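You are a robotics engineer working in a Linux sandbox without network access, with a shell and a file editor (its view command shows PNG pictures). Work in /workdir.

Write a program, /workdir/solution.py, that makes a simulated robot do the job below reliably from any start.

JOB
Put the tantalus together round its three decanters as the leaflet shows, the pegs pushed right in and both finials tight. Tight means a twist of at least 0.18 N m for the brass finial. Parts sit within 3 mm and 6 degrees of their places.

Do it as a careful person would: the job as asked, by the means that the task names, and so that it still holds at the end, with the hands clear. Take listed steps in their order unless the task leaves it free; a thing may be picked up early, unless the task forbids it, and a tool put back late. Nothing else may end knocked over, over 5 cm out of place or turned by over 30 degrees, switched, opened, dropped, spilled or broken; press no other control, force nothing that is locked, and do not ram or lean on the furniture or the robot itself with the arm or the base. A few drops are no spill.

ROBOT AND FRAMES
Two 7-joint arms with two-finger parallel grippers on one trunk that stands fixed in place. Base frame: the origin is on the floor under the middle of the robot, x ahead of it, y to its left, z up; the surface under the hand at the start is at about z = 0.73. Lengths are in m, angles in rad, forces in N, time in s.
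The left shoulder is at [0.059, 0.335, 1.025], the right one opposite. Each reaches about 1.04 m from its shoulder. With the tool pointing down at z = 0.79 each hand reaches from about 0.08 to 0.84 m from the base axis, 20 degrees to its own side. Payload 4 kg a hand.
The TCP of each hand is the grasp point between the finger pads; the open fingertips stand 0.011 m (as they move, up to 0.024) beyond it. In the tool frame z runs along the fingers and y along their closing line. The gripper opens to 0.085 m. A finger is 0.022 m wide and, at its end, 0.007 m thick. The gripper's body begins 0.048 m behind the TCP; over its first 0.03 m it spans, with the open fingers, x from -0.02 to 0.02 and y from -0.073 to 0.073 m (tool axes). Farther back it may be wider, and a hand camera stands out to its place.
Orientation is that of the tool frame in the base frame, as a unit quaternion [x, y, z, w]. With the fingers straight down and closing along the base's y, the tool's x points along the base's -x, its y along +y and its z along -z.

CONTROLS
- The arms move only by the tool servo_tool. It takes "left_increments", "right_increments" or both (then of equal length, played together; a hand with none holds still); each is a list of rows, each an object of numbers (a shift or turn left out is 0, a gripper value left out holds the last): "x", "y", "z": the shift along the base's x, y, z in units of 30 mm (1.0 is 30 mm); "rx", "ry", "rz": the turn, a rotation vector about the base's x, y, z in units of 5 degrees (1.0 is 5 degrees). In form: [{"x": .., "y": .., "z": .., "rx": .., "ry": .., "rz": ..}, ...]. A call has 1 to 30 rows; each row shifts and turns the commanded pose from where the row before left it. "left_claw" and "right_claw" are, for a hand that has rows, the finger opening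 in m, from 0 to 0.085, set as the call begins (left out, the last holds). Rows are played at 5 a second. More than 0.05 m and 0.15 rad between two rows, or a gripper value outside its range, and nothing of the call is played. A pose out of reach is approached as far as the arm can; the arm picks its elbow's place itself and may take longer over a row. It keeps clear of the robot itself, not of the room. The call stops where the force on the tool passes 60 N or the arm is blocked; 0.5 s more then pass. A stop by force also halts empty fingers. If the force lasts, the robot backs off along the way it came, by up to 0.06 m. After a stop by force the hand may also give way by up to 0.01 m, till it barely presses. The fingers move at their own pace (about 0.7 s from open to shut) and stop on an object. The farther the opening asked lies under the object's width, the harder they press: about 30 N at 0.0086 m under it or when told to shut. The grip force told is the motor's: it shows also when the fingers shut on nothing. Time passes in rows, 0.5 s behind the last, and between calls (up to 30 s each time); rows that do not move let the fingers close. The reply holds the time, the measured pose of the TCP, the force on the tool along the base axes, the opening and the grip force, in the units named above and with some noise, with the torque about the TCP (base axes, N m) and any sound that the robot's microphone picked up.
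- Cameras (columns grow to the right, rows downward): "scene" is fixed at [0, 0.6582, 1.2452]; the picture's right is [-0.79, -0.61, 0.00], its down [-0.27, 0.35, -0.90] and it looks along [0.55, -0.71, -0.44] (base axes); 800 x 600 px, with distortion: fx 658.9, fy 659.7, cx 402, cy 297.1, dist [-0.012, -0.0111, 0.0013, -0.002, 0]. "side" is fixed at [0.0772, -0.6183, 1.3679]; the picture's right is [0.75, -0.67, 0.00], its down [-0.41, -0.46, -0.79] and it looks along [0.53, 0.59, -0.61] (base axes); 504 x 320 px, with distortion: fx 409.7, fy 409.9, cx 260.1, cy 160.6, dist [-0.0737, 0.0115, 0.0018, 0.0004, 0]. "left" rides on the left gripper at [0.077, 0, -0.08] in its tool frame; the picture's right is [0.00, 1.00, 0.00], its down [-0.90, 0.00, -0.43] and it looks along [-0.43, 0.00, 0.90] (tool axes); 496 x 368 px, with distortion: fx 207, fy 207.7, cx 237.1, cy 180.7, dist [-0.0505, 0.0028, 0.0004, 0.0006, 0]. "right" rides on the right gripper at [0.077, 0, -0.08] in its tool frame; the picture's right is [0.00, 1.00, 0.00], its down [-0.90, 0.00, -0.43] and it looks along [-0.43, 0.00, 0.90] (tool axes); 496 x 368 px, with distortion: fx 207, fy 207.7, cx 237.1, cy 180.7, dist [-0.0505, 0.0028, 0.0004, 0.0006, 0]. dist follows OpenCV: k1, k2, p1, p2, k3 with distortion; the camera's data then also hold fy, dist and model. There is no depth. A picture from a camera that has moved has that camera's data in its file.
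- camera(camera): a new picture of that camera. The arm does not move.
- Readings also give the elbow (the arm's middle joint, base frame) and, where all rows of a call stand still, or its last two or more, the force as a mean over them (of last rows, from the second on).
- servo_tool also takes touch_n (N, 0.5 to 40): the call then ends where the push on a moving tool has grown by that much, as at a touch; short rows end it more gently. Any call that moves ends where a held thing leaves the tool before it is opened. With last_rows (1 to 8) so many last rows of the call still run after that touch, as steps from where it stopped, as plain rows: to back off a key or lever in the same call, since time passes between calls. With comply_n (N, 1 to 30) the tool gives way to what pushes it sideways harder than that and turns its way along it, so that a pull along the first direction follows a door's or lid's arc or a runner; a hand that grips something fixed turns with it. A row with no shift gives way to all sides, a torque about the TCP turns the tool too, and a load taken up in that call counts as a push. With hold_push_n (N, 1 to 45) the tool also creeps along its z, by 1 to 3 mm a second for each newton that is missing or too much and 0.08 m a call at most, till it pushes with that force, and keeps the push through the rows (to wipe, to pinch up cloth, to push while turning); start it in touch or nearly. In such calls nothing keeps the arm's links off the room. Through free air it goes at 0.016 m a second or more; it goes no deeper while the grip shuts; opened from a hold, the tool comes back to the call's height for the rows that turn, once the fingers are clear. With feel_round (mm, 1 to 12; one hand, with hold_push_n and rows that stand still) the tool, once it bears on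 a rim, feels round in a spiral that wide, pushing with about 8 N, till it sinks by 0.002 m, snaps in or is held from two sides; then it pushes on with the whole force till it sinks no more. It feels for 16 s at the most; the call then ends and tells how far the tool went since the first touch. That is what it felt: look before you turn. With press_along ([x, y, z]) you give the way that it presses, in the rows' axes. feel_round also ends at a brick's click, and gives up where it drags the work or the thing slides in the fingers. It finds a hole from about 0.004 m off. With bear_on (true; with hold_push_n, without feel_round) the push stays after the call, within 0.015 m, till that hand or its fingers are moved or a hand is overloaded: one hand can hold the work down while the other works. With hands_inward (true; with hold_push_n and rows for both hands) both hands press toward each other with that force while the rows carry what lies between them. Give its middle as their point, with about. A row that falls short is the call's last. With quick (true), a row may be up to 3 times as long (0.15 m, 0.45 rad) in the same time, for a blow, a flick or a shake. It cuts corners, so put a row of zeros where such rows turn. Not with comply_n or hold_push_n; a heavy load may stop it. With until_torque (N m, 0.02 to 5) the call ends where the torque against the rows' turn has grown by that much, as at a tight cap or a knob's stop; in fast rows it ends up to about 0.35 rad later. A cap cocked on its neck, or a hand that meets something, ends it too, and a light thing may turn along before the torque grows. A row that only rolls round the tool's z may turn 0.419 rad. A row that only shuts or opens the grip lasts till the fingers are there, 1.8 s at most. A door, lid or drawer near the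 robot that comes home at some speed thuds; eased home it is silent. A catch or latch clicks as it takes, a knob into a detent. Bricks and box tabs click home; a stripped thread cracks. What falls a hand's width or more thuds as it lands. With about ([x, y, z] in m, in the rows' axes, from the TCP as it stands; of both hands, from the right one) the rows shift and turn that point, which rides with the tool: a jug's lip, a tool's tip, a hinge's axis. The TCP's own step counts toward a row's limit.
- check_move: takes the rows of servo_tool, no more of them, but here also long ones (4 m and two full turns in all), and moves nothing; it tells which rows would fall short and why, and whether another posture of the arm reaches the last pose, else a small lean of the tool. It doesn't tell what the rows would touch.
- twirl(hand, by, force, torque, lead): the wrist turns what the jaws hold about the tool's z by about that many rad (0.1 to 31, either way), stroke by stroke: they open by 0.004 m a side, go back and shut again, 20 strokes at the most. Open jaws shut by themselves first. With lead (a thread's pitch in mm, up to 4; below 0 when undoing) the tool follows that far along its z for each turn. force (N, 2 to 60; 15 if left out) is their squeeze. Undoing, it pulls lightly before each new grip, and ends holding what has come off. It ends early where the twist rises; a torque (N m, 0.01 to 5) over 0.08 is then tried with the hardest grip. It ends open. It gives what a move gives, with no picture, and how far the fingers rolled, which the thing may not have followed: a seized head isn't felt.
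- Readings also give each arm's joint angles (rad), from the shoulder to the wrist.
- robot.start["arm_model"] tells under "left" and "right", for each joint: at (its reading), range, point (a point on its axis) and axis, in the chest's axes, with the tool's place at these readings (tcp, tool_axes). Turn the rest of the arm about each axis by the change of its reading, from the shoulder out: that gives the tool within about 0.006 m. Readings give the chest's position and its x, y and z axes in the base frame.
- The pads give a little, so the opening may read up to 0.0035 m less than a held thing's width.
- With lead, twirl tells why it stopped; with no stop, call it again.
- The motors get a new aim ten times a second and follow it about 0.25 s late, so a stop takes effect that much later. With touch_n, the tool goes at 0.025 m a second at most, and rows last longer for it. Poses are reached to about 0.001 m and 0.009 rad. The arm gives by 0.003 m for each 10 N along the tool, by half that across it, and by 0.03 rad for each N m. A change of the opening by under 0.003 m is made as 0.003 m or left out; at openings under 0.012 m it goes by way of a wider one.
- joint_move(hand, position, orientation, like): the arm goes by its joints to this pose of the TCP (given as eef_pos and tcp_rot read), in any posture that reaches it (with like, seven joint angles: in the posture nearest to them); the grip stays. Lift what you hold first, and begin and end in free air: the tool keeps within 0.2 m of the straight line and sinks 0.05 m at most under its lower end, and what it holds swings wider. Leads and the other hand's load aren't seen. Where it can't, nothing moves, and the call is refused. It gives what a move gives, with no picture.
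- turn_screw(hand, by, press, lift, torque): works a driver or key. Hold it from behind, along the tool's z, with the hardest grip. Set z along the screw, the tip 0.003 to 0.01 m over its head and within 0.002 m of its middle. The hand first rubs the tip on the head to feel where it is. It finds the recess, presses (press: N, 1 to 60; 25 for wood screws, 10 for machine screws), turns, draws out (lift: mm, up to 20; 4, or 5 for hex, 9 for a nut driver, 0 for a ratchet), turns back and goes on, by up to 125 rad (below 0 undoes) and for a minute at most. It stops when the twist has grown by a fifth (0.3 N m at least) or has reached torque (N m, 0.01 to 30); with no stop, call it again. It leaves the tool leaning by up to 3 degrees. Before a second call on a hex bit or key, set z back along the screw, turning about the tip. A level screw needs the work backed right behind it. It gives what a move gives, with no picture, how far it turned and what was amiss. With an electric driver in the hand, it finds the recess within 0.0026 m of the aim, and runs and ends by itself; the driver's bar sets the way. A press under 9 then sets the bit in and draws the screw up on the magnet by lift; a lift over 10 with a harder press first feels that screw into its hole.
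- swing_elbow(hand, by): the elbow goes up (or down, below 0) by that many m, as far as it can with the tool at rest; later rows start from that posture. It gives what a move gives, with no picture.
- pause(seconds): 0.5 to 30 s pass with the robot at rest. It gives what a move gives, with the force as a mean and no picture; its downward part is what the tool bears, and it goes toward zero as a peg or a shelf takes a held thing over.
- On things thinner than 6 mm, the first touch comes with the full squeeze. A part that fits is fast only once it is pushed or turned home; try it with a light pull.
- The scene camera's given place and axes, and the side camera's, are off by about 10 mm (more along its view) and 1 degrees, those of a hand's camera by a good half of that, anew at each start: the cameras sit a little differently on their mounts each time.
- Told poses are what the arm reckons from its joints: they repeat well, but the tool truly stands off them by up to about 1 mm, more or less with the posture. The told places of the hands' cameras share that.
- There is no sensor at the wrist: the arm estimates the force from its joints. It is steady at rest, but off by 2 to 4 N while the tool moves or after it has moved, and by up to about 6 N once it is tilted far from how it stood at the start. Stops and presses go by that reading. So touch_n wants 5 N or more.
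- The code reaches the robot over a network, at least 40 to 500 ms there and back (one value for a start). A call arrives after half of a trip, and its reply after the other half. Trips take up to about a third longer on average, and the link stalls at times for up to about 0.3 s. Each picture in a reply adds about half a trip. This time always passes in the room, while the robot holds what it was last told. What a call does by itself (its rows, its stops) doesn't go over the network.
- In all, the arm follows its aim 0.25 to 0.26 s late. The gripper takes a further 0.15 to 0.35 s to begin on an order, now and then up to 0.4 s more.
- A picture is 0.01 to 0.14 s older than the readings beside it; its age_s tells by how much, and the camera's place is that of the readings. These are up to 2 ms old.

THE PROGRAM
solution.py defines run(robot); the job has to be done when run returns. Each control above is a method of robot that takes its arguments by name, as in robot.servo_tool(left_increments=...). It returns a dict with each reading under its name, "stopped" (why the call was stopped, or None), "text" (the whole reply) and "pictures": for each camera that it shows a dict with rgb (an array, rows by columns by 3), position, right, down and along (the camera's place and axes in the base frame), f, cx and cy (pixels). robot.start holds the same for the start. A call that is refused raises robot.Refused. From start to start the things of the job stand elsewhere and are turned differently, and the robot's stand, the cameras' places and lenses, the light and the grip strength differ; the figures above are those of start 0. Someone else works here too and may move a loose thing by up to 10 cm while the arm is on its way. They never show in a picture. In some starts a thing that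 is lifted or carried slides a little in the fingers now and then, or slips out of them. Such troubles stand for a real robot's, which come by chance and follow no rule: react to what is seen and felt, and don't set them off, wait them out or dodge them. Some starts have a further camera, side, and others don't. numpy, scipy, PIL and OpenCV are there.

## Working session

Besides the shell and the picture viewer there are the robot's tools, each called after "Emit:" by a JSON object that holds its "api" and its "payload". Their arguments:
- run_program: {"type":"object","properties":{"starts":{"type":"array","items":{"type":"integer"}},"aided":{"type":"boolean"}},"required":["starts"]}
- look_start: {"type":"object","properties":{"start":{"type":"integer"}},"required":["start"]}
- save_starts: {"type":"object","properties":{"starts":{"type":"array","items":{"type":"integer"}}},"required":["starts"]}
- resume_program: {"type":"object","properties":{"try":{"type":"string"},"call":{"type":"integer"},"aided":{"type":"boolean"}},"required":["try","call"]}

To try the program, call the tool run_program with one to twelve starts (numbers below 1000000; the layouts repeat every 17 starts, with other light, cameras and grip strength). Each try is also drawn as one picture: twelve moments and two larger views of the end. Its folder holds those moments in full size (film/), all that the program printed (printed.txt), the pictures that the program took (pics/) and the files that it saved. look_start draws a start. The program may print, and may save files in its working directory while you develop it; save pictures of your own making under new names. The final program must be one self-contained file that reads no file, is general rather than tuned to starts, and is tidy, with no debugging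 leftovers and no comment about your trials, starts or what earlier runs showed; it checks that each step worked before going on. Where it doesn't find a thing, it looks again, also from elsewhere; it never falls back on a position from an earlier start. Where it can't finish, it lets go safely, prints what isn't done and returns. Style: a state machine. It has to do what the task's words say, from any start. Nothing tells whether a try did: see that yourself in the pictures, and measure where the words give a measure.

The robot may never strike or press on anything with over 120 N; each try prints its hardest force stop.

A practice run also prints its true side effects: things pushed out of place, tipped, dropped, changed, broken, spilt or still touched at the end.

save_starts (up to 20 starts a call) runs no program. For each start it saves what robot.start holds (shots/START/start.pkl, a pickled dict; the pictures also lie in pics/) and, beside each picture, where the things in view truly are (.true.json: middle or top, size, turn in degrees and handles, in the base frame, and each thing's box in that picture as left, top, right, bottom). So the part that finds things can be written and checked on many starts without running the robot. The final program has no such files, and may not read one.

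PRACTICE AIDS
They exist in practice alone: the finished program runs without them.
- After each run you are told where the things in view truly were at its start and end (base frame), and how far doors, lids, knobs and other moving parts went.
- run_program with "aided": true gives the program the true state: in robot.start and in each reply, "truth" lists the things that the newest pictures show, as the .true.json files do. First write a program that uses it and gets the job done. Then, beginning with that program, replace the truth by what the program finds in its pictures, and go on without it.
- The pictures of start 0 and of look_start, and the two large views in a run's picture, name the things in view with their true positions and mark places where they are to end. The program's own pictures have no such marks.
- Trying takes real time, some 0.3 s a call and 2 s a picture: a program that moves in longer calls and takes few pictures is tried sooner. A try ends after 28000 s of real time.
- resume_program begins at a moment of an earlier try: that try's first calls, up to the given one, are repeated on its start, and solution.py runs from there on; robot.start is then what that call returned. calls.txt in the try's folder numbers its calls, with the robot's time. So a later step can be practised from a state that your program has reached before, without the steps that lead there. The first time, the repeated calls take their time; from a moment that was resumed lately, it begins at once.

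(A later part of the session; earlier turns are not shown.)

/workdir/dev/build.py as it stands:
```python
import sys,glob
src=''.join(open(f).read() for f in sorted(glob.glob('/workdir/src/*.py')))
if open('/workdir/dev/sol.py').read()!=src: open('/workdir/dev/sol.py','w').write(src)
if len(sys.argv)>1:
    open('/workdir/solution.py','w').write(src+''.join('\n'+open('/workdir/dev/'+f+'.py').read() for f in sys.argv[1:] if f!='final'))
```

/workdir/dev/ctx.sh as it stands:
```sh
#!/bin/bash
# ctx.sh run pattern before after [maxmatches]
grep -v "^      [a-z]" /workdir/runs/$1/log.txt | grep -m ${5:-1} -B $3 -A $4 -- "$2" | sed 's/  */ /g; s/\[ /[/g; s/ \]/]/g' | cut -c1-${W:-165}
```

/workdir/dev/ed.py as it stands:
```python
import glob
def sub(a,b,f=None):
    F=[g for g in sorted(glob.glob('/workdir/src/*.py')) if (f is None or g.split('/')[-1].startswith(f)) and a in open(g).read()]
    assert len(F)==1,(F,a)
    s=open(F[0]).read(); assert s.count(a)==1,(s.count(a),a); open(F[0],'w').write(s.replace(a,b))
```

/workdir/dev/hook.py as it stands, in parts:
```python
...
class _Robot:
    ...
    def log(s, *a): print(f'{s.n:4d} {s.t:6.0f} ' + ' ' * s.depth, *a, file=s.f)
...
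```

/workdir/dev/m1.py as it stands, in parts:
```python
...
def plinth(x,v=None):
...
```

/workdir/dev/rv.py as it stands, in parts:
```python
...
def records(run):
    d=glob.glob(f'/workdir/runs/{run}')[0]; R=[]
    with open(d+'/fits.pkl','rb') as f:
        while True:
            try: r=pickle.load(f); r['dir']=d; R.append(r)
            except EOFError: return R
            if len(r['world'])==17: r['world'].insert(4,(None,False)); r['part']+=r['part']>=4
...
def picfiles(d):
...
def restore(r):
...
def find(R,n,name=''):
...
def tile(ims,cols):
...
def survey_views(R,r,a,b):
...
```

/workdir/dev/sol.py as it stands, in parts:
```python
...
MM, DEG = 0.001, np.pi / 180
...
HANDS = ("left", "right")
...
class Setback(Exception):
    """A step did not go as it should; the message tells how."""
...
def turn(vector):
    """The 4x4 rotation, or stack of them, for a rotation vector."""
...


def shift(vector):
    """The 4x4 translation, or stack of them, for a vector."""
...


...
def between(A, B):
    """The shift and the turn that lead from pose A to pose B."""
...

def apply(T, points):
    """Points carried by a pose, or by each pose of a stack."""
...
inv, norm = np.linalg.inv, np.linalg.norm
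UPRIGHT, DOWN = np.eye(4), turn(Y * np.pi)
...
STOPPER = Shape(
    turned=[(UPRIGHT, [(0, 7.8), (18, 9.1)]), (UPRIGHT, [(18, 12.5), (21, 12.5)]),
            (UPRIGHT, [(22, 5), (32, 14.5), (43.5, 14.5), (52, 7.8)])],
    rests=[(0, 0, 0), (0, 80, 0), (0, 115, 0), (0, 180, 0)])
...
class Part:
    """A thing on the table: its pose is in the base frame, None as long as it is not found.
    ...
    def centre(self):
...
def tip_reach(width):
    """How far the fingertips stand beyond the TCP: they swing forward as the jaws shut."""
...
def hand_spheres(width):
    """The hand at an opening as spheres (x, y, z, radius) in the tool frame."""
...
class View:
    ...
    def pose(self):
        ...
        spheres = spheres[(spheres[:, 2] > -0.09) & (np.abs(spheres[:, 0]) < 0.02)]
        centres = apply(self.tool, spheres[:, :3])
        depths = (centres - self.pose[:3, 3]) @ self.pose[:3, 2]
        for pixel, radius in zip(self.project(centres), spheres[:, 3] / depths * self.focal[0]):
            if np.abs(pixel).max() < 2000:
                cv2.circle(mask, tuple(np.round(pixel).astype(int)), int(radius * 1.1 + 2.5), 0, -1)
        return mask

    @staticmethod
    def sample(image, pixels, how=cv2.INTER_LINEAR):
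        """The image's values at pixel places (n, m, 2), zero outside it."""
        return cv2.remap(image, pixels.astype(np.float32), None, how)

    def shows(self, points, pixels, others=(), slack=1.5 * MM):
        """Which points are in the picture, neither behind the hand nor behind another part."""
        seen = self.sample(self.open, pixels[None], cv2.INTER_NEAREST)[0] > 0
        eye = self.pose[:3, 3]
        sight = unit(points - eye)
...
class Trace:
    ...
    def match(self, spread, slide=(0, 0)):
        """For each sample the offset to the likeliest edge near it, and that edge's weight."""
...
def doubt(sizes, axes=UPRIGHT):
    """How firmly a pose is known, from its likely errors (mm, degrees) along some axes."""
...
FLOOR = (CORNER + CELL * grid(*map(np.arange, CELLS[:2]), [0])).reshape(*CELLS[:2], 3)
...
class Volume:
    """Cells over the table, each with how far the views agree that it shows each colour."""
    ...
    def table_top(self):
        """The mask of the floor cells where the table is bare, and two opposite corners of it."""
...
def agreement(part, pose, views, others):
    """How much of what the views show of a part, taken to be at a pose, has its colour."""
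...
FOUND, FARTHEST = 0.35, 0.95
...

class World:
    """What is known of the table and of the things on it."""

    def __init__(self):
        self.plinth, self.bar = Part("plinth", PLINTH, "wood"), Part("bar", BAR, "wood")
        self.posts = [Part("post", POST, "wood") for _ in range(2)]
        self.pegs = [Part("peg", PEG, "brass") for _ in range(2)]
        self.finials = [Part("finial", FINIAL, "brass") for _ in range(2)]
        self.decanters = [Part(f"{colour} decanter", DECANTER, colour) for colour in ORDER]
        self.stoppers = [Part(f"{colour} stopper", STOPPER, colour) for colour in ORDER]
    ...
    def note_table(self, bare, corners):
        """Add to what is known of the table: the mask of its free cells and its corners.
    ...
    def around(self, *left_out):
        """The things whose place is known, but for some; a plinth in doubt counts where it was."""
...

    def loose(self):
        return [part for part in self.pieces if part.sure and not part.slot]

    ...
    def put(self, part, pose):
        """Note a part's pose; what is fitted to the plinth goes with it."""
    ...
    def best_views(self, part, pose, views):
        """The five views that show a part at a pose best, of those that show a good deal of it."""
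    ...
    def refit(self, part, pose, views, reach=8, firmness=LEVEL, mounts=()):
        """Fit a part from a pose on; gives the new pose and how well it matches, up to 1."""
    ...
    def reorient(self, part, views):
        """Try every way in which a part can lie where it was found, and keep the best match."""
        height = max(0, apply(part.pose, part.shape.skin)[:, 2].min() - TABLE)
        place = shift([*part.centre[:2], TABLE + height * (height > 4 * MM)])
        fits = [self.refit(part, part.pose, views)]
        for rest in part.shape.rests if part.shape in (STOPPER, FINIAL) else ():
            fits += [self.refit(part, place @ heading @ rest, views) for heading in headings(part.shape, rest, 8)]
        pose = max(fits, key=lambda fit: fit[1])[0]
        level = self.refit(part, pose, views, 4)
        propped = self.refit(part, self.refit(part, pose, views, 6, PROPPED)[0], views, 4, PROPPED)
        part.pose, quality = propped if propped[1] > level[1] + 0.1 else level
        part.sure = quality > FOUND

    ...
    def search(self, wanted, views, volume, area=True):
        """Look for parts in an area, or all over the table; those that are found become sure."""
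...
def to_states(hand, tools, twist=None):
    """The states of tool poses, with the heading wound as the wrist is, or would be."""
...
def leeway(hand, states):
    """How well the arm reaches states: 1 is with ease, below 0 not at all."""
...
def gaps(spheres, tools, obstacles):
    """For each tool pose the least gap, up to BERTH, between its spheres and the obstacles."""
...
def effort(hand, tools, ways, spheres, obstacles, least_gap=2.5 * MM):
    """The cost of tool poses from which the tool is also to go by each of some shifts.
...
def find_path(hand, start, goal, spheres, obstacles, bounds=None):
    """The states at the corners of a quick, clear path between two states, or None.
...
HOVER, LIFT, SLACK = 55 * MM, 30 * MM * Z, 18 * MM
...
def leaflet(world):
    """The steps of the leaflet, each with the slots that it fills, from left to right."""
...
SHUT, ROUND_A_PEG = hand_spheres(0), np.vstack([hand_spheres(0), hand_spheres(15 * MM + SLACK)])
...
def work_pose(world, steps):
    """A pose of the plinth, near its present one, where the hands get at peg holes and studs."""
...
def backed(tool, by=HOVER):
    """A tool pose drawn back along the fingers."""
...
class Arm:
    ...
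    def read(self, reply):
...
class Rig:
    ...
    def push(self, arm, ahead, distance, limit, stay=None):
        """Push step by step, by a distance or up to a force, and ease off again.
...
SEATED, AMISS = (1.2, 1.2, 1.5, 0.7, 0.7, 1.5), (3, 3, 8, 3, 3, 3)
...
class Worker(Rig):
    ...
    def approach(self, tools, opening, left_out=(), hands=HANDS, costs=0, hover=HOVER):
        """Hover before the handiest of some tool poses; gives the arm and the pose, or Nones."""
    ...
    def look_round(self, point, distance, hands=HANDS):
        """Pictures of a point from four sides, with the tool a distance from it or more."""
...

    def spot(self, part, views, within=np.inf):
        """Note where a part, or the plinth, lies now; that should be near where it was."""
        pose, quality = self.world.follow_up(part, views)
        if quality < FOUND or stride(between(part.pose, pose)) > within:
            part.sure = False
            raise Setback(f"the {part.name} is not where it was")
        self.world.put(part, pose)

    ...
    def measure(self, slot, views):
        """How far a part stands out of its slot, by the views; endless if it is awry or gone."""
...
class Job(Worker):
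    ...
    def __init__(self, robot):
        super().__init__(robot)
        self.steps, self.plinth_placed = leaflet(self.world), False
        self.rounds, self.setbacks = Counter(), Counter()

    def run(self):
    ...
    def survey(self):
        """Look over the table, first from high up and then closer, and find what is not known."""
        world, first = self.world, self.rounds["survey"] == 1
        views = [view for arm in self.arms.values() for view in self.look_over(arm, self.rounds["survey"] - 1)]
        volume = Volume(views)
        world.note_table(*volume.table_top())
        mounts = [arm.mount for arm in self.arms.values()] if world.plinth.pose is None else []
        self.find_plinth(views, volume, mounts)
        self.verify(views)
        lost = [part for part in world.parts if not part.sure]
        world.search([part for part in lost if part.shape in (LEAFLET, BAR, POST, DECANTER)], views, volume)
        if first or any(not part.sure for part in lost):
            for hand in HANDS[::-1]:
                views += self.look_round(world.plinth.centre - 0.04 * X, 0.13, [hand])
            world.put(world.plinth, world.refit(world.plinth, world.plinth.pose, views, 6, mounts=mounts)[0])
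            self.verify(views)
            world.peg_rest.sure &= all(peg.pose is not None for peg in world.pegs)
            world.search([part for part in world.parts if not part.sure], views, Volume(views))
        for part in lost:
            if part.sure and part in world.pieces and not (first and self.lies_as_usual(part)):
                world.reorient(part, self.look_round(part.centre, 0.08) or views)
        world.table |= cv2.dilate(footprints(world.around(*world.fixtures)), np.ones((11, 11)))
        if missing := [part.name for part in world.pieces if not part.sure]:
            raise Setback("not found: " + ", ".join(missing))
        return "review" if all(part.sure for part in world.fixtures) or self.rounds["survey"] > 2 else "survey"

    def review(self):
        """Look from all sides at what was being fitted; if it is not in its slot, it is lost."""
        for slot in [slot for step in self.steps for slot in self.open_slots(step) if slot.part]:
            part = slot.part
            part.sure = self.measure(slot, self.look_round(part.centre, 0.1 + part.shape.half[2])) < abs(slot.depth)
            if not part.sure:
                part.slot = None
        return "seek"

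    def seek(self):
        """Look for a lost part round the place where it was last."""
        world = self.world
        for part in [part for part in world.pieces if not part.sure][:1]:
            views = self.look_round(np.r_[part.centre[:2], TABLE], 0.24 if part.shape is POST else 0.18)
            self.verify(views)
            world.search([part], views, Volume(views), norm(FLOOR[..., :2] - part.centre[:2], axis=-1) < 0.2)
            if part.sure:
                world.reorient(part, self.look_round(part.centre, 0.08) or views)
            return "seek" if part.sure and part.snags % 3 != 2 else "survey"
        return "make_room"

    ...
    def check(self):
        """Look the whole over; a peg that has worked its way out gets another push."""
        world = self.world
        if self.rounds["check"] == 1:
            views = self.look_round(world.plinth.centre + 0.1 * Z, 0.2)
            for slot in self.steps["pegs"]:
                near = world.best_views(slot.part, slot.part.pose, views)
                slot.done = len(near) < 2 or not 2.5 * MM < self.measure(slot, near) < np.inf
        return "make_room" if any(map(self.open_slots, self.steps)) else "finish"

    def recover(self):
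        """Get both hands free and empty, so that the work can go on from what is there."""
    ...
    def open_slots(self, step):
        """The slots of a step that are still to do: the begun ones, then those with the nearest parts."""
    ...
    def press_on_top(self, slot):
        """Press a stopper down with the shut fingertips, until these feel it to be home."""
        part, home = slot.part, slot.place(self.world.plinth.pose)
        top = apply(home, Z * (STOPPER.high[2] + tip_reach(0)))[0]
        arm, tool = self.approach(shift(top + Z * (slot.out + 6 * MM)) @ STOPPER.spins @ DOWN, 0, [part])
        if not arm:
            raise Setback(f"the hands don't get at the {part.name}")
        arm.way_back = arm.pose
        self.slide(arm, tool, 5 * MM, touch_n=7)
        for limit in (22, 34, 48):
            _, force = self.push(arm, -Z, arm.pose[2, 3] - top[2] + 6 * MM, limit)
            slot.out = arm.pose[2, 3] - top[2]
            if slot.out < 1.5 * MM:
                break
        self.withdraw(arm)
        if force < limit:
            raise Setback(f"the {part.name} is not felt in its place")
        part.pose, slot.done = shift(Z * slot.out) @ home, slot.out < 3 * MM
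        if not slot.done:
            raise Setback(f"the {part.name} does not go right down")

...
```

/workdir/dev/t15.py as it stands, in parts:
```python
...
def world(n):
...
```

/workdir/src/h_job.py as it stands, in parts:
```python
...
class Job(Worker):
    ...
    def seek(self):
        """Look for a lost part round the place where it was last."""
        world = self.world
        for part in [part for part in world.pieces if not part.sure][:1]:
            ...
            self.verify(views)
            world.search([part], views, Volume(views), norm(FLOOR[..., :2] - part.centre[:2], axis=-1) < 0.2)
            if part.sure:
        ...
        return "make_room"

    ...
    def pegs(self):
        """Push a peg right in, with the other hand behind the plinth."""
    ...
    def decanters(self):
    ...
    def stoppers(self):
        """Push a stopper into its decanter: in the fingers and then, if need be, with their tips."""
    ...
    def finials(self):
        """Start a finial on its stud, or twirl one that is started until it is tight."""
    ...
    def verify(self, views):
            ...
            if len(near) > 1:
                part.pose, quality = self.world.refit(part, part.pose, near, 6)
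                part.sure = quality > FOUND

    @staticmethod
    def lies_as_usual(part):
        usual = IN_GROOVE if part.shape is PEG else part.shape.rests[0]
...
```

```bash
cd /workdir/dev; cat > pv.py <<'EOF'
from rv import *
d=glob.glob('/workdir/runs/'+sys.argv[1])[0]; P=picfiles(d); ims=[]
for n in map(int,sys.argv[2:]):
    k=min(P,key=lambda c:abs(c-n)); im=(255*(cv2.imread(P[k])/255)**0.7).astype(np.uint8); cv2.putText(im,str(k),(4,14),0,0.5,(255,255,255)); ims.append(im)
tile(ims,min(3,len(ims)))
EOF
python3 pv.py 028_start60 741 757 766 781 796 802;  W=150 bash ctx.sh 028_start60 " 718  *1172 .*out" 0 70 | grep " go \|take\|SWING"
```

```text
 719 1172 take green stopper left [369. -254. 778. 0. 15. 90.] -> [556. 88. 915. 0. 15. 90.] 
 721 1176 go l [369 -240 831 0 15 90] n3 4s twist 135/141 bend 0.78 q [1.072, 0.848, 0.126, 1.311, -0.333, 0.787, 0.784]
 734 1196 go l [556 88 951 0 15 90] n3 5s twist 98/101 bend 1.10 q [0.377, 0.586, 0.112, 1.396, -0.353, 1.112, 1.438]
 768 1248 go l [558 86 1004 0 0 90] n2 2s twist 112/117 bend 1.41 q [0.545, 0.623, 0.178, 1.121, -0.105, 1.41, 1.187]
 778 1267 take blue stopper left [441. 266. 778. -0. 15. 60.] -> [558. -57. 915. 0. 15. 60.] 
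 780 1270 go l [448 278 830 0 15 60] n3 4s twist 46/46 bend 0.83 q [-0.052, 0.586, -0.017, 1.881, -0.279, 0.834, 2.342]
 795 1293 go l [559 -56 953 0 15 60] n3 5s twist 88/88 bend 1.42 q [0.52, 0.848, -0.023, 0.888, -0.25, 1.408, 1.604]
```

View /workdir/view/a.png

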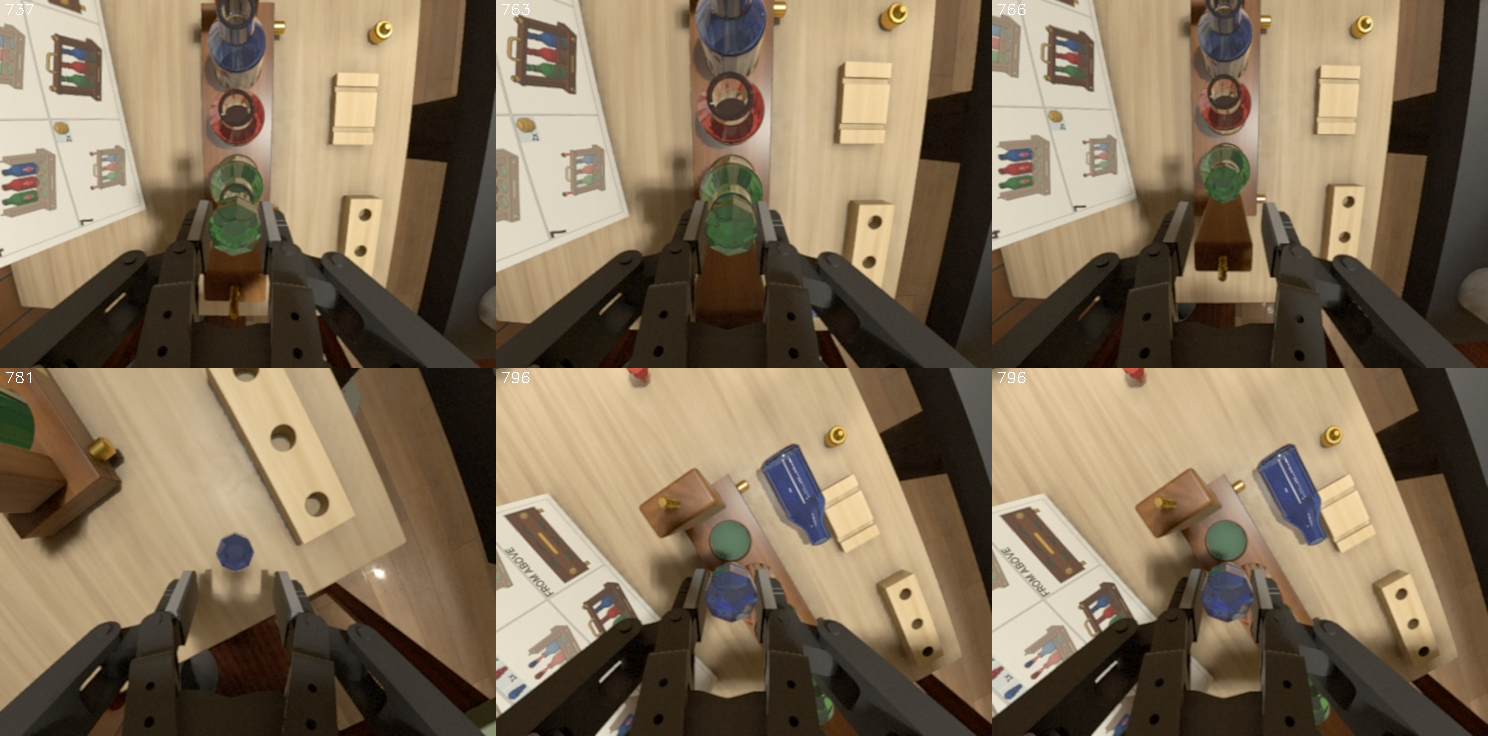

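```bash
cd /workdir/dev; grep -n "^def agreement" -A14 ../src/*.py | cut -d- -f3- | cut -c1-150; grep -n "^FOUND\|^FOUND,\|FOUND, .*=" ../src/*.py; cat > t87.py <<'EOF'
from rv import *
import re
from collections import defaultdict
D=defaultdict(list)
for d in sorted(glob.glob('/workdir/runs/'+sys.argv[1])):
    L=open(d+'/log.txt').read(); m=re.search(r'(\d+)\s+\d+\s+CHECK',L)
    if not m: continue
    R=records(d.split('/')[-1]); r=R[-1]; w,_,_=restore(r); V=survey_views(R,r,int(m[1]),99999)
    for p in w.pieces:
        near=w.best_views(p,p.pose,V)
        q=w.refit(p,p.pose,near,3,doubt(SEATED,p.pose))[1] if near else -1
        a=agreement(p,p.pose,near,w.around(p)) if near else -1
        D[p.name.split()[-1]].append((len(near),q,a))
for k,v in D.items():
    v=np.array(v); print(k,len(v),'views',np.bincount(v[:,0].astype(int)),'q',np.percentile(v[v[:,0]>0,1],[0,5,20,50,100]).round(2),'agree',np.percentile(v[v[:,0]>0,2],[0,5,20,50,100]).round(2))
EOF
time python3 t87.py '02[678]_*'
```

```text
../src/c_search.py:99:def agreement(part, pose, views, others):
    """How much of what the views show of a part, taken to be at a pose, has its colour."""
    points = apply(pose, part.shape.probes(part.colour)[0])
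    total = np.zeros(len(COLOURS) + 1)
    for view in views:
        pixels = view.project(points)
        seen = view.shows(points, pixels, others)
        total += view.sample(view.colours, pixels[None], cv2.INTER_NEAREST)[0][seen].sum(0) / 255
    return total[COLOURS.index(part.colour)] / (total[-1] + 2)


def lying(shape, pose):
    """A pose turned about the part's axis so that its y is level, where that changes nothing."""
    if not shape.round:
        return pose
../src/c_search.py:149:FOUND, FARTHEST = 0.35, 0.95
bar 22 views [ 0  0  0  0 20  2] q [0.24 0.56 0.58 0.64 0.81] agree [0.39 0.46 0.49 0.52 0.68]
post 44 views [ 0  6 10 20  7  1] q [0.23 0.54 0.65 0.76 0.91] agree [0.16 0.34 0.51 0.68 0.85]
decanter 66 views [ 0  7 18 32  6  3] q [0.08 0.42 0.58 0.74 0.96] agree [0.08 0.2  0.37 0.51 0.87]
stopper 66 views [39 27] q [0.42 0.54 0.62 0.69 0.92] agree [0.62 0.71 0.85 0.89 0.96]
peg 44 views [ 0 23 10  1 10] q [0.   0.18 0.4  0.63 1.  ] agree [0.   0.09 0.26 0.43 0.97]
finial 44 views [ 0  0  1 10 30  3] q [0.02 0.4  0.52 0.7  0.86] agree [0.   0.71 0.79 0.93 1.  ]
real	0m16.285s
user	0m15.696s
sys	0m0.663s
```

```bash
cd /workdir/dev; cat > e1.py <<'EOF'
from ed import sub
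sub('''    def loose(self):
''','''    def lost(self, among):
        return [part for part in among if not part.sure and not part.slot]

    def loose(self):
''')
sub('''        lost = [part for part in world.parts if not part.sure]
''','''        lost = world.lost(world.parts)
''')
sub('''        if first or any(not part.sure for part in lost):''','''        if first or world.lost(lost):''')
sub('''world.search([part for part in world.parts if not part.sure], views, Volume(views))''','''world.search(world.lost(world.parts), views, Volume(views))''')
sub('''        if missing := [part.name for part in world.pieces if not part.sure]:
            raise Setback("not found: " + ", ".join(missing))
''','''        if world.lost(world.pieces):
            raise Setback("not found: " + ", ".join(part.name for part in world.lost(world.pieces)))
        for slot in self.unseen(views):
            self.find_stray(slot, views, volume)
''')
sub('''        for slot in [slot for step in self.steps for slot in self.open_slots(step) if slot.part]:
            part = slot.part
            part.sure = self.measure(slot, self.look_round(part.centre, 0.1 + part.shape.half[2])) < abs(slot.depth)
            if not part.sure:
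                part.slot = None
''','''        for slot in self.slots:
            if (part := slot.part) and not slot.done and all(host.done for host in slot.hosts):
                views = self.look_round(part.centre, 0.1 + part.shape.half[2])
                part.sure = self.measure(slot, views) < abs(slot.depth)
                part.slot = slot if part.sure else None
''')
sub('''        for part in [part for part in world.pieces if not part.sure][:1]:''','''        for part in world.lost(world.pieces)[:1]:''')
sub('''        self.rounds, self.setbacks = Counter(), Counter()
''','''        self.slots = list(itertools.chain(*self.steps.values()))
        self.rounds, self.setbacks = Counter(), Counter()
''')
sub('''    @staticmethod
    def lies_as_usual''','''    def unseen(self, views):
        """The slots that are done, but that don't show their parts in the views."""
        def shows(part):
            near = self.world.best_views(part, part.pose, views)
            return not near or self.world.refit(part, part.pose, near, 3, doubt(SEATED, part.pose))[1] > 0.45

        return [slot for slot in self.slots if slot.done and not shows(slot.part)]

    def find_stray(self, slot, views, volume):
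        """Open a slot again if its part is found lying elsewhere; what was on it is then in doubt."""
        part = slot.part
        stray = Part(part.name, part.shape, part.colour)
        self.world.search([stray], views, volume)
        if stray.sure:
            self.world.reorient(stray, self.look_round(stray.centre, 0.08 + part.shape.half[2]) or views)
        if stray.sure:
            print(f"the {part.name} has come out of its place")
            part.pose, part.slot, slot.done = stray.pose, None, False
            for rider in self.slots:
                if rider.part and slot in rider.hosts:
                    rider.done = rider.part.sure = False

    @staticmethod
    def lies_as_usual''')
sub('''        """Look the whole over; a peg that has worked its way out gets another push."""''','''        """Look the whole over: a peg that has worked out gets a push, a missing part a search."""''')
sub('''                slot.done = len(near) < 2 or not 2.5 * MM < self.measure(slot, near) < np.inf
''','''                slot.done = len(near) < 2 or not 2.5 * MM < self.measure(slot, near) < np.inf
            if self.unseen(views):
                return "survey"
''')
sub('''        part.pose, slot.done = shift(Z * slot.out) @ home, slot.out < 3 * MM
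''','''        self.world.put(part, shift(Z * slot.out) @ home)
        slot.done = slot.out < 3 * MM
''')
EOF
python3 e1.py; python3 build.py; cat > t88.py <<'EOF'
from rv import *
import re
for d in sorted(glob.glob('/workdir/runs/'+sys.argv[1])):
    L=open(d+'/log.txt').read(); S=[(int(m[1]),m[2]) for m in re.finditer(r'(\d+)\s+\d+\s+([A-Z_]+) cpu',L)]
    spans=[(a,b,k) for (a,k),(b,_) in zip(S,S[1:]) if k in('SURVEY','CHECK') and a>0]
    if not spans: continue
    R=records(d.split('/')[-1])
    for a,b,k in spans[:3]:
        r=([q for q in R if q['n']>b] or R[-1:])[0]; w,_,_=restore(r); V=survey_views(R,r,a,b)[:12]
        if len(V)<3: continue
        V0=survey_views(R,r,0,50); w.note_table(*Volume(V0).table_top()); vol=Volume(V); out=[]
        if any(not p.sure for p in w.pieces): continue
        for p in {p.name:p for p in w.pieces}.values():
            s=Part(p.name,p.shape,p.colour); w.search([s],V,vol)
            if s.sure: out.append(f'{p.name} {s.centre.round(2)} q {w.refit(s,s.pose,w.best_views(s,s.pose,V),3)[1]:.2f}')
        print(d.split('/')[-1],k,a,out,flush=True)
EOF
(OMP_NUM_THREADS=1 timeout 560 python3 t88.py '028_start[56][06789]' > /tmp/d1.txt & OMP_NUM_THREADS=1 timeout 560 python3 t88.py '027_*' > /tmp/d2.txt; wait; cat /tmp/d1.txt /tmp/d2.txt | cut -c1-200)
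```

```text
028_start56 CHECK 1126 ['red decanter [ 0.94 -0.57  0.8 ] q 0.34']
028_start57 CHECK 969 ['red decanter [ 0.95 -0.6   0.76] q 0.45', 'red stopper [ 0.84 -0.54  0.76] q 0.00']
028_start58 CHECK 974 ['red stopper [ 0.95 -0.61  0.75] q 0.56']
028_start59 CHECK 974 ['red stopper [ 0.93 -0.73  0.75] q 0.74']
028_start60 SURVEY 822 ['blue decanter [ 0.44 -0.07  0.76] q 0.85', 'red stopper [ 0.72 -0.61  0.74] q 0.33', 'blue stopper [ 0.46 -0.12  0.76] q 0.32']
028_start60 SURVEY 913 ['bar [ 0.31 -0.83  0.74] q 0.33', 'blue decanter [ 0.44 -0.07  0.76] q 0.81', 'red stopper [ 0.7  -0.51  0.76] q 0.36', 'blue stopper [ 0.44 -0.05  0.76] q 0.39']
028_start60 SURVEY 1081 ['bar [ 0.31 -0.71  0.74] q 0.36', 'blue decanter [ 0.44 -0.07  0.76] q 0.89', 'red stopper [ 0.94 -0.54  0.75] q 0.52']
027_start42 CHECK 1082 ['red stopper [ 0.93 -0.73  0.75] q 0.68']
027_start43 CHECK 1077 ['bar [ 0.31 -0.31  0.74] q 0.38', 'red decanter [ 0.8  -0.49  0.8 ] q 0.41', 'red stopper [ 0.82 -0.71  0.76] q 0.54']
027_start48 CHECK 988 ['red decanter [ 0.73 -0.44  0.8 ] q 0.52', 'red stopper [ 0.91 -0.52  0.76] q 0.56']
027_start49 CHECK 1075 ['red decanter [ 0.84 -0.73  0.8 ] q 0.38', 'red stopper [ 0.82 -0.68  0.76] q 0.53']
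027_start50 CHECK 1015 ['red decanter [ 0.91 -0.63  0.76] q 0.38', 'red stopper [ 0.88 -0.55  0.75] q 0.75']
027_start51 CHECK 974 ['bar [ 0.96 -0.78  0.75] q 0.48', 'red decanter [ 0.73 -0.49  0.8 ] q 0.44', 'red stopper [ 0.77 -0.57  0.75] q 0.77', 'finial [ 0.45 -0.38  0.74] q 0.49']
027_start52 CHECK 1107 ['red decanter [ 0.93 -0.57  0.8 ] q 0.36', 'red stopper [ 0.95 -0.59  0.76] q 0.68']
027_start53 CHECK 1150 ['red decanter [ 0.82 -0.68  0.8 ] q 0.35', 'red stopper [ 0.96 -0.71  0.76] q 0.55']
```

```bash
cd /workdir/dev; cat > e1.py <<'EOF'
from ed import sub
s=open('/workdir/src/h_job.py').read()
old=s[s.index('    def find_stray('):s.index('    @staticmethod')]
sub(old,'''    def find_stray(self, slot, views, volume):
        """Open a slot again if its part is found lying elsewhere; what was on it is then in doubt."""
        part = slot.part
        stray = Part(part.name, part.shape, part.colour)
        self.world.search([stray], views, volume, area_round(part.centre, 0.4))
        if (stray.sure and self.world.reorient(stray, self.look_closely(stray)) > 0.55
                and slot in self.unseen(self.look_closely(part))):
            print(f"the {part.name} has come out of its place")
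            part.pose, part.slot, slot.done = stray.pose, None, False
            for rider in self.slots:
                if rider.part and slot in rider.hosts:
                    rider.done = rider.part.sure = False

''')
sub('''                views = self.look_round(part.centre, 0.1 + part.shape.half[2])
                part.sure = self.measure(slot, views) < abs(slot.depth)
''','''                part.sure = self.measure(slot, self.look_closely(part)) < abs(slot.depth)
''')
sub('''    def spot(self, part''','''    def look_closely(self, part):
        return self.look_round(part.centre, 0.1 + part.shape.half[2])

    def spot(self, part''')
sub('norm(FLOOR[..., :2] - part.centre[:2], axis=-1) < 0.2)','area_round(part.centre, 0.2))')
sub('''class World:
''','''def area_round(point, radius):
    return norm(FLOOR[..., :2] - point[:2], axis=-1) < radius


class World:
''')
sub('''        """Try every way in which a part can lie where it was found, and keep the best match."""''','''        """Try every way in which a part can lie where it was found; gives how well the best matches."""''')
sub('''        part.sure = quality > FOUND

    def guesses''','''        part.sure = quality > FOUND
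        return quality

    def guesses''')
EOF
python3 e1.py; python3 build.py; cat > t89.py <<'EOF'
from rv import *
R=records('028_start60'); w,_,_=restore(R[-1])
for p in (w.decanters[2],w.stoppers[2],w.finials[0],w.pegs[0]): print(w.reorient(p,[]))
EOF
python3 t89.py; W=170 bash ctx.sh 028_start57 "no clear path" 8 12;  W=170 bash ctx.sh 028_start55 "don't get at" 5 0; W=170 bash ctx.sh 028_start55 "don't get at" 0 40 | grep "take\|press\|[A-Z][A-Z][A-Z]" | grep -v SWING | head -12
```

```text
0.0
0.0
0.0
0.0
 485 889 fit blue decanter q 0.90 x1 d [1.3 -0.4 0.4 0.1 0. -0.] err [-0.8 -0.1 0.4] tilt 0/0
 485 889 -> out 0.4
 485 889 DECANTERS cpu 58
 486 889 take green decanter left [830. 146. 863. -0. -45. 30.] -> [625. -17. 883. -0. -45. 33.] 
 488 900 go l [796 127 901 0 -45 30] n4 11s twist 88/90 bend 0.90 q [0.55, 0.979, 0.072, 1.052, 0.843, 0.862, 1.606]
 489 900 fit green decanter q 1.10 x1 d [0.8 0.1 0. 0. 0. 0.] err [1.3 0.4 -0.] tilt 0/0
 495 910 fit green decanter q 1.05 x2 d [0.3 0.2 0. 0. 0. 0.] err [1.6 0.6 -0.] tilt 0/0
 501 920 -> w 29.2 F [0.4 0.5 -1.1]
 501 920 SETBACK there is no clear path for the left hand
 501 920 RECOVER cpu 64
 501 920 put_anywhere 
 503 924 go l [766 -2 893 0 -45 15] n3 4s twist 86/86 bend 0.80 q [0.674, 0.981, 0.021, 1.072, 0.901, 0.778, 1.648]
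 503 924 put_down 
 504 924 fit green decanter held q 1.00 x1 d [0. 0. 0. 0. 0. 0.] err [0. 0.2 -0.3] tilt 1/1
 508 931 lower F [-1.1 0.5 0.2]
 512 938 -> [0.4 -0.5 -0.1 0.2 -0.3 0.1] F [-0.4 0.1 7.4]
 515 944 fit green decanter q 1.15 x1 d [0.4 0.1 0. 0. 0. 0.] err [2.1 0.9 -0.] tilt 0/0
 517 950 go l [430 470 1050 0 0 80] n3 6s twist 58/60 bend 1.32 q [-0.272, 0.215, 0.115, 1.602, -0.024, 1.325, 2.136]
 517 950 REVIEW cpu 64
 517 950 SEEK cpu 64
 517 950 MAKE_ROOM cpu 64
 738 1138 host green decanter UNSEEN x1 d [-0.5 0.3 0. 0. 0. 0.] err [0.7 -0.7 0.] tilt 0/0
 738 1138 fit green stopper q 0.82 x1 d [-0.1 -0.1 -0.4 -0. -0.1 -0.] err [0.6 -0.8 -0.3] tilt 0/0
 738 1138 -> out -0.3
 738 1138 STOPPERS cpu 70
 738 1138 press_on_top 
 738 1138 SETBACK the hands don't get at the green stopper
 738 1138 SETBACK the hands don't get at the green stopper
 738 1138 RECOVER cpu 70
 741 1145 REVIEW cpu 70
 754 1162 SEEK cpu 71
 754 1162 MAKE_ROOM cpu 71
 754 1162 POSTS cpu 71
 754 1162 PEGS cpu 71
 754 1162 DECANTERS cpu 71
 754 1162 STOPPERS cpu 71
 754 1162 press_on_top 
```

```bash
cd /workdir/dev; W=170 bash ctx.sh 028_start55 "don't get at" 36 40 | grep "take\| go " | head -11; cat > t89.py <<'EOF'
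from rv import *
R=records('028_start55'); r=find(R,738,'stopper'); w,p,V=restore(r)
top=apply(r['pose'],Z*(STOPPER.high[2]+tip_reach(0)))[0]
tools=shift(top+Z*6*MM)@STOPPER.spins@DOWN
for h in HANDS: print(h,effort(h,tools,[HOVER*Z],hand_spheres(0),w.around(p)).round(1), leeway(h,to_states(h,backed(tools[0]))))
tool=r['views'][-1][3]; h=r['views'][-1][1]; st=to_states(h,tool); print(h,st,leeway(h,st))
sp=np.vstack([hand_spheres(r['views'][-1][4]),hand_spheres(0)])
print(gaps(sp,tool,w.around()),[find_path(h,st,to_states(h,backed(t)),sp,w.around()) is not None for t in tools])
EOF
python3 t89.py
```

```text
 741 1145 go l [430 470 1049 0 0 80] n3 4s twist 66/60 bend 1.33 q [-0.682, 0.248, -0.415, 1.587, 0.106, 1.335, 1.998]
 743 1149 go l [605 -3 1006 0 -25 30] n2 4s twist 89/79 bend 1.29 q [0.515, 0.777, -0.527, 1.012, 0.805, 1.408, 1.592]
 747 1153 go l [606 50 1007 -25 0 60] n2 2s twist 89/86 bend 0.78 q [0.365, 0.476, -0.143, 1.463, 0.063, 0.775, 1.585]
 750 1157 go l [605 50 1007 0 25 150] n2 4s twist 167/176 bend 0.77 q [0.611, 0.468, 0.239, 1.48, -0.218, 0.78, 0.222]
 753 1162 go l [651 76 1007 0 -25 270] n2 5s twist 269/278 bend 1.38 q [0.4, 0.794, 0.483, 0.935, -0.778, 1.487, -1.545]
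 756 1164 go l [652 24 1004 0 0 270] n2 2s twist 291/298 bend 1.83 q [0.569, 1.037, 0.621, 0.326, -0.539, 1.834, -1.944]
left [inf inf inf inf inf inf inf inf inf inf inf inf inf inf inf inf inf inf inf inf inf inf inf inf] -0.004188799807869348
right [inf inf inf inf inf inf inf inf inf inf inf inf inf inf inf inf inf inf inf inf inf inf inf inf] -0.3547969139001258
left [0.64 0.04 0.96 0.02 0.26 1.8 ] 1.0
0.01610502526580348 [False, False, False, False, False, False, False, False, False, False, False, False, False, False, False, False, False, False, False, False, False, False, False, False]
```

```bash
cd /workdir/dev; cat > t90.py <<'EOF'
from mock import *
for n in range(17):
    w=world(n)
    for p in w.parts: p.sure=True
    st=leaflet(w); P=work_pose(w,st); d=between(w.plinth.pose,P)/MD
    L=[]
    for s in st['finials']: T=P@s.pose@shift(Z*33*MM)@DOWN; L.append(max(leeway(h,to_states(h,backed(T)@turn(Z*a))) for h in HANDS for a in (0,1.5,3)))
    for s in st['stoppers']: T=P@s.pose@shift(Z*(52+24+6+25)*MM)@DOWN; L.append(max(leeway(h,to_states(h,T@turn(Z*a))) for h in HANDS for a in (0,1.5,3)))
    if min(L)<0.9: print(n,P[:2,3].round(3),d[[0,1,5]].round(),np.round(L,2))
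EOF
python3 t90.py; cat > e1.py <<'EOF'
from ed import sub
sub('''        costs += np.min([effort(hand, tools, [HOVER * Z], SHUT, []) for hand in HANDS], axis=(0, 1))''',
'''        costs += np.min([effort(hand, tools, [HOVER * Z + spare * X], SHUT, []) + 3 * (not spare)
                         for hand in HANDS for spare in (0, 12 * MM)], axis=(0, 1))''')
sub('''        arm, tool = self.approach(shift(top + Z * (slot.out + 6 * MM)) @ STOPPER.spins @ DOWN, 0, [part])
''','''        tools = shift(top + Z * (slot.out + 6 * MM)) @ STOPPER.spins @ DOWN
        arm, tool = self.approach(tools, 0, [part], hover=22 * MM)
''')
EOF
python3 e1.py; python3 build.py; echo; python3 t90.py
```

```text
1 [ 0.64 -0.08] [-50. -24.  12.] [0.24 0.87 0.28 0.73 1.  ]
2 [ 0.59 -0.16] [ 30.   0. -12.] [0.36 1.   1.   1.   1.  ]
4 [ 0.66 -0.04] [-40.  -6.   4.] [0.29 0.55 0.24 0.25 0.66]
5 [ 0.64 -0.09] [-20. -18.   0.] [0.06 0.95 0.25 0.73 1.  ]
6 [ 0.64 -0.09] [-50. -12.   8.] [0.18 0.84 0.27 0.71 1.  ]
8 [ 0.61 -0.09] [-20. -36.   8.] [0.48 1.   0.66 1.   1.  ]
10 [ 0.6  -0.05] [-20. -30.   8.] [0.83 1.   0.82 1.   1.  ]
11 [ 0.61 -0.1 ] [-30. -30.   4.] [0.49 1.   0.79 1.   1.  ]
13 [0.6  0.01] [-20. -42.   0.] [1.   1.   1.   0.76 1.  ]
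15 [ 0.6  -0.15] [ 0. -6. -8.] [0.29 1.   1.   1.   1.  ]
16 [ 0.59 -0.09] [-20. -30.   4.] [0.81 1.   0.94 1.   1.  ]

1 [ 0.64 -0.08] [-50. -24.  12.] [0.24 0.87 0.28 0.73 1.  ]
2 [ 0.59 -0.16] [ 30.   0. -12.] [0.36 1.   1.   1.   1.  ]
4 [ 0.65 -0.04] [-50.  -6.   4.] [0.43 0.69 0.38 0.39 0.8 ]
5 [ 0.64 -0.08] [-20. -12.   4.] [0.22 0.8  0.27 0.7  1.  ]
6 [ 0.64 -0.09] [-50. -12.   8.] [0.18 0.84 0.27 0.71 1.  ]
8 [ 0.61 -0.09] [-20. -36.   8.] [0.48 1.   0.66 1.   1.  ]
10 [ 0.6  -0.05] [-20. -30.   8.] [0.83 1.   0.82 1.   1.  ]
11 [ 0.61 -0.1 ] [-30. -30.   4.] [0.49 1.   0.79 1.   1.  ]
13 [0.6  0.01] [-20. -42.   0.] [1.   1.   1.   0.76 1.  ]
15 [ 0.6  -0.15] [ 0. -6. -8.] [0.29 1.   1.   1.   1.  ]
16 [ 0.59 -0.09] [-20. -30.   4.] [0.81 1.   0.94 1.   1.  ]
```

```bash
cd /workdir && ls && ls backup runs | tail -30 && wc -l src/*.py && cat dev/mockall.sh && cat dev/build.py
```

```text
backup
dev
pics
runs
shots
solution.py
src
start0
view
025_start34
025_start35
025_start36
025_start38
025_start39
026_start35
026_start41
026_start42
026_start43
026_start44
026_start45
026_start46
026_start47
027_start42
027_start43
027_start48
027_start49
027_start50
027_start51
027_start52
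027_start53
028_start54
028_start55
028_start56
028_start57
028_start58
028_start59
028_start60
028_start61
028_start62
   349 src/a_geometry.py
   273 src/b_vision.py
   352 src/c_search.py
   185 src/d_paths.py
   284 src/e_plans.py
   209 src/f_robot.py
   421 src/g_skills.py
   410 src/h_job.py
  2483 total
cd /workdir/dev; (OMP_NUM_THREADS=1 python3 mock.py 0 1 2 3 4 5 6 7 8 > /tmp/m1.txt 2>&1 & OMP_NUM_THREADS=1 python3 mock.py 9 10 11 12 13 14 15 16 > /tmp/m2.txt 2>&1; wait; cat /tmp/m1.txt /tmp/m2.txt | grep -v together | cut -c1-260 | head -50)
import sys,glob
src=''.join(open(f).read() for f in sorted(glob.glob('/workdir/src/*.py')))
if open('/workdir/dev/sol.py').read()!=src: open('/workdir/dev/sol.py','w').write(src)
if len(sys.argv)>1:
    open('/workdir/solution.py','w').write(src+''.join('\n'+open('/workdir/dev/'+f+'.py').read() for f in sys.argv[1:] if f!='final'))
```

```bash
cd /workdir && python3 dev/build.py && time bash dev/mockall.sh | grep -v "{}$"
```

```text
real	3m56.379s
user	6m54.330s
sys	0m15.554s
```

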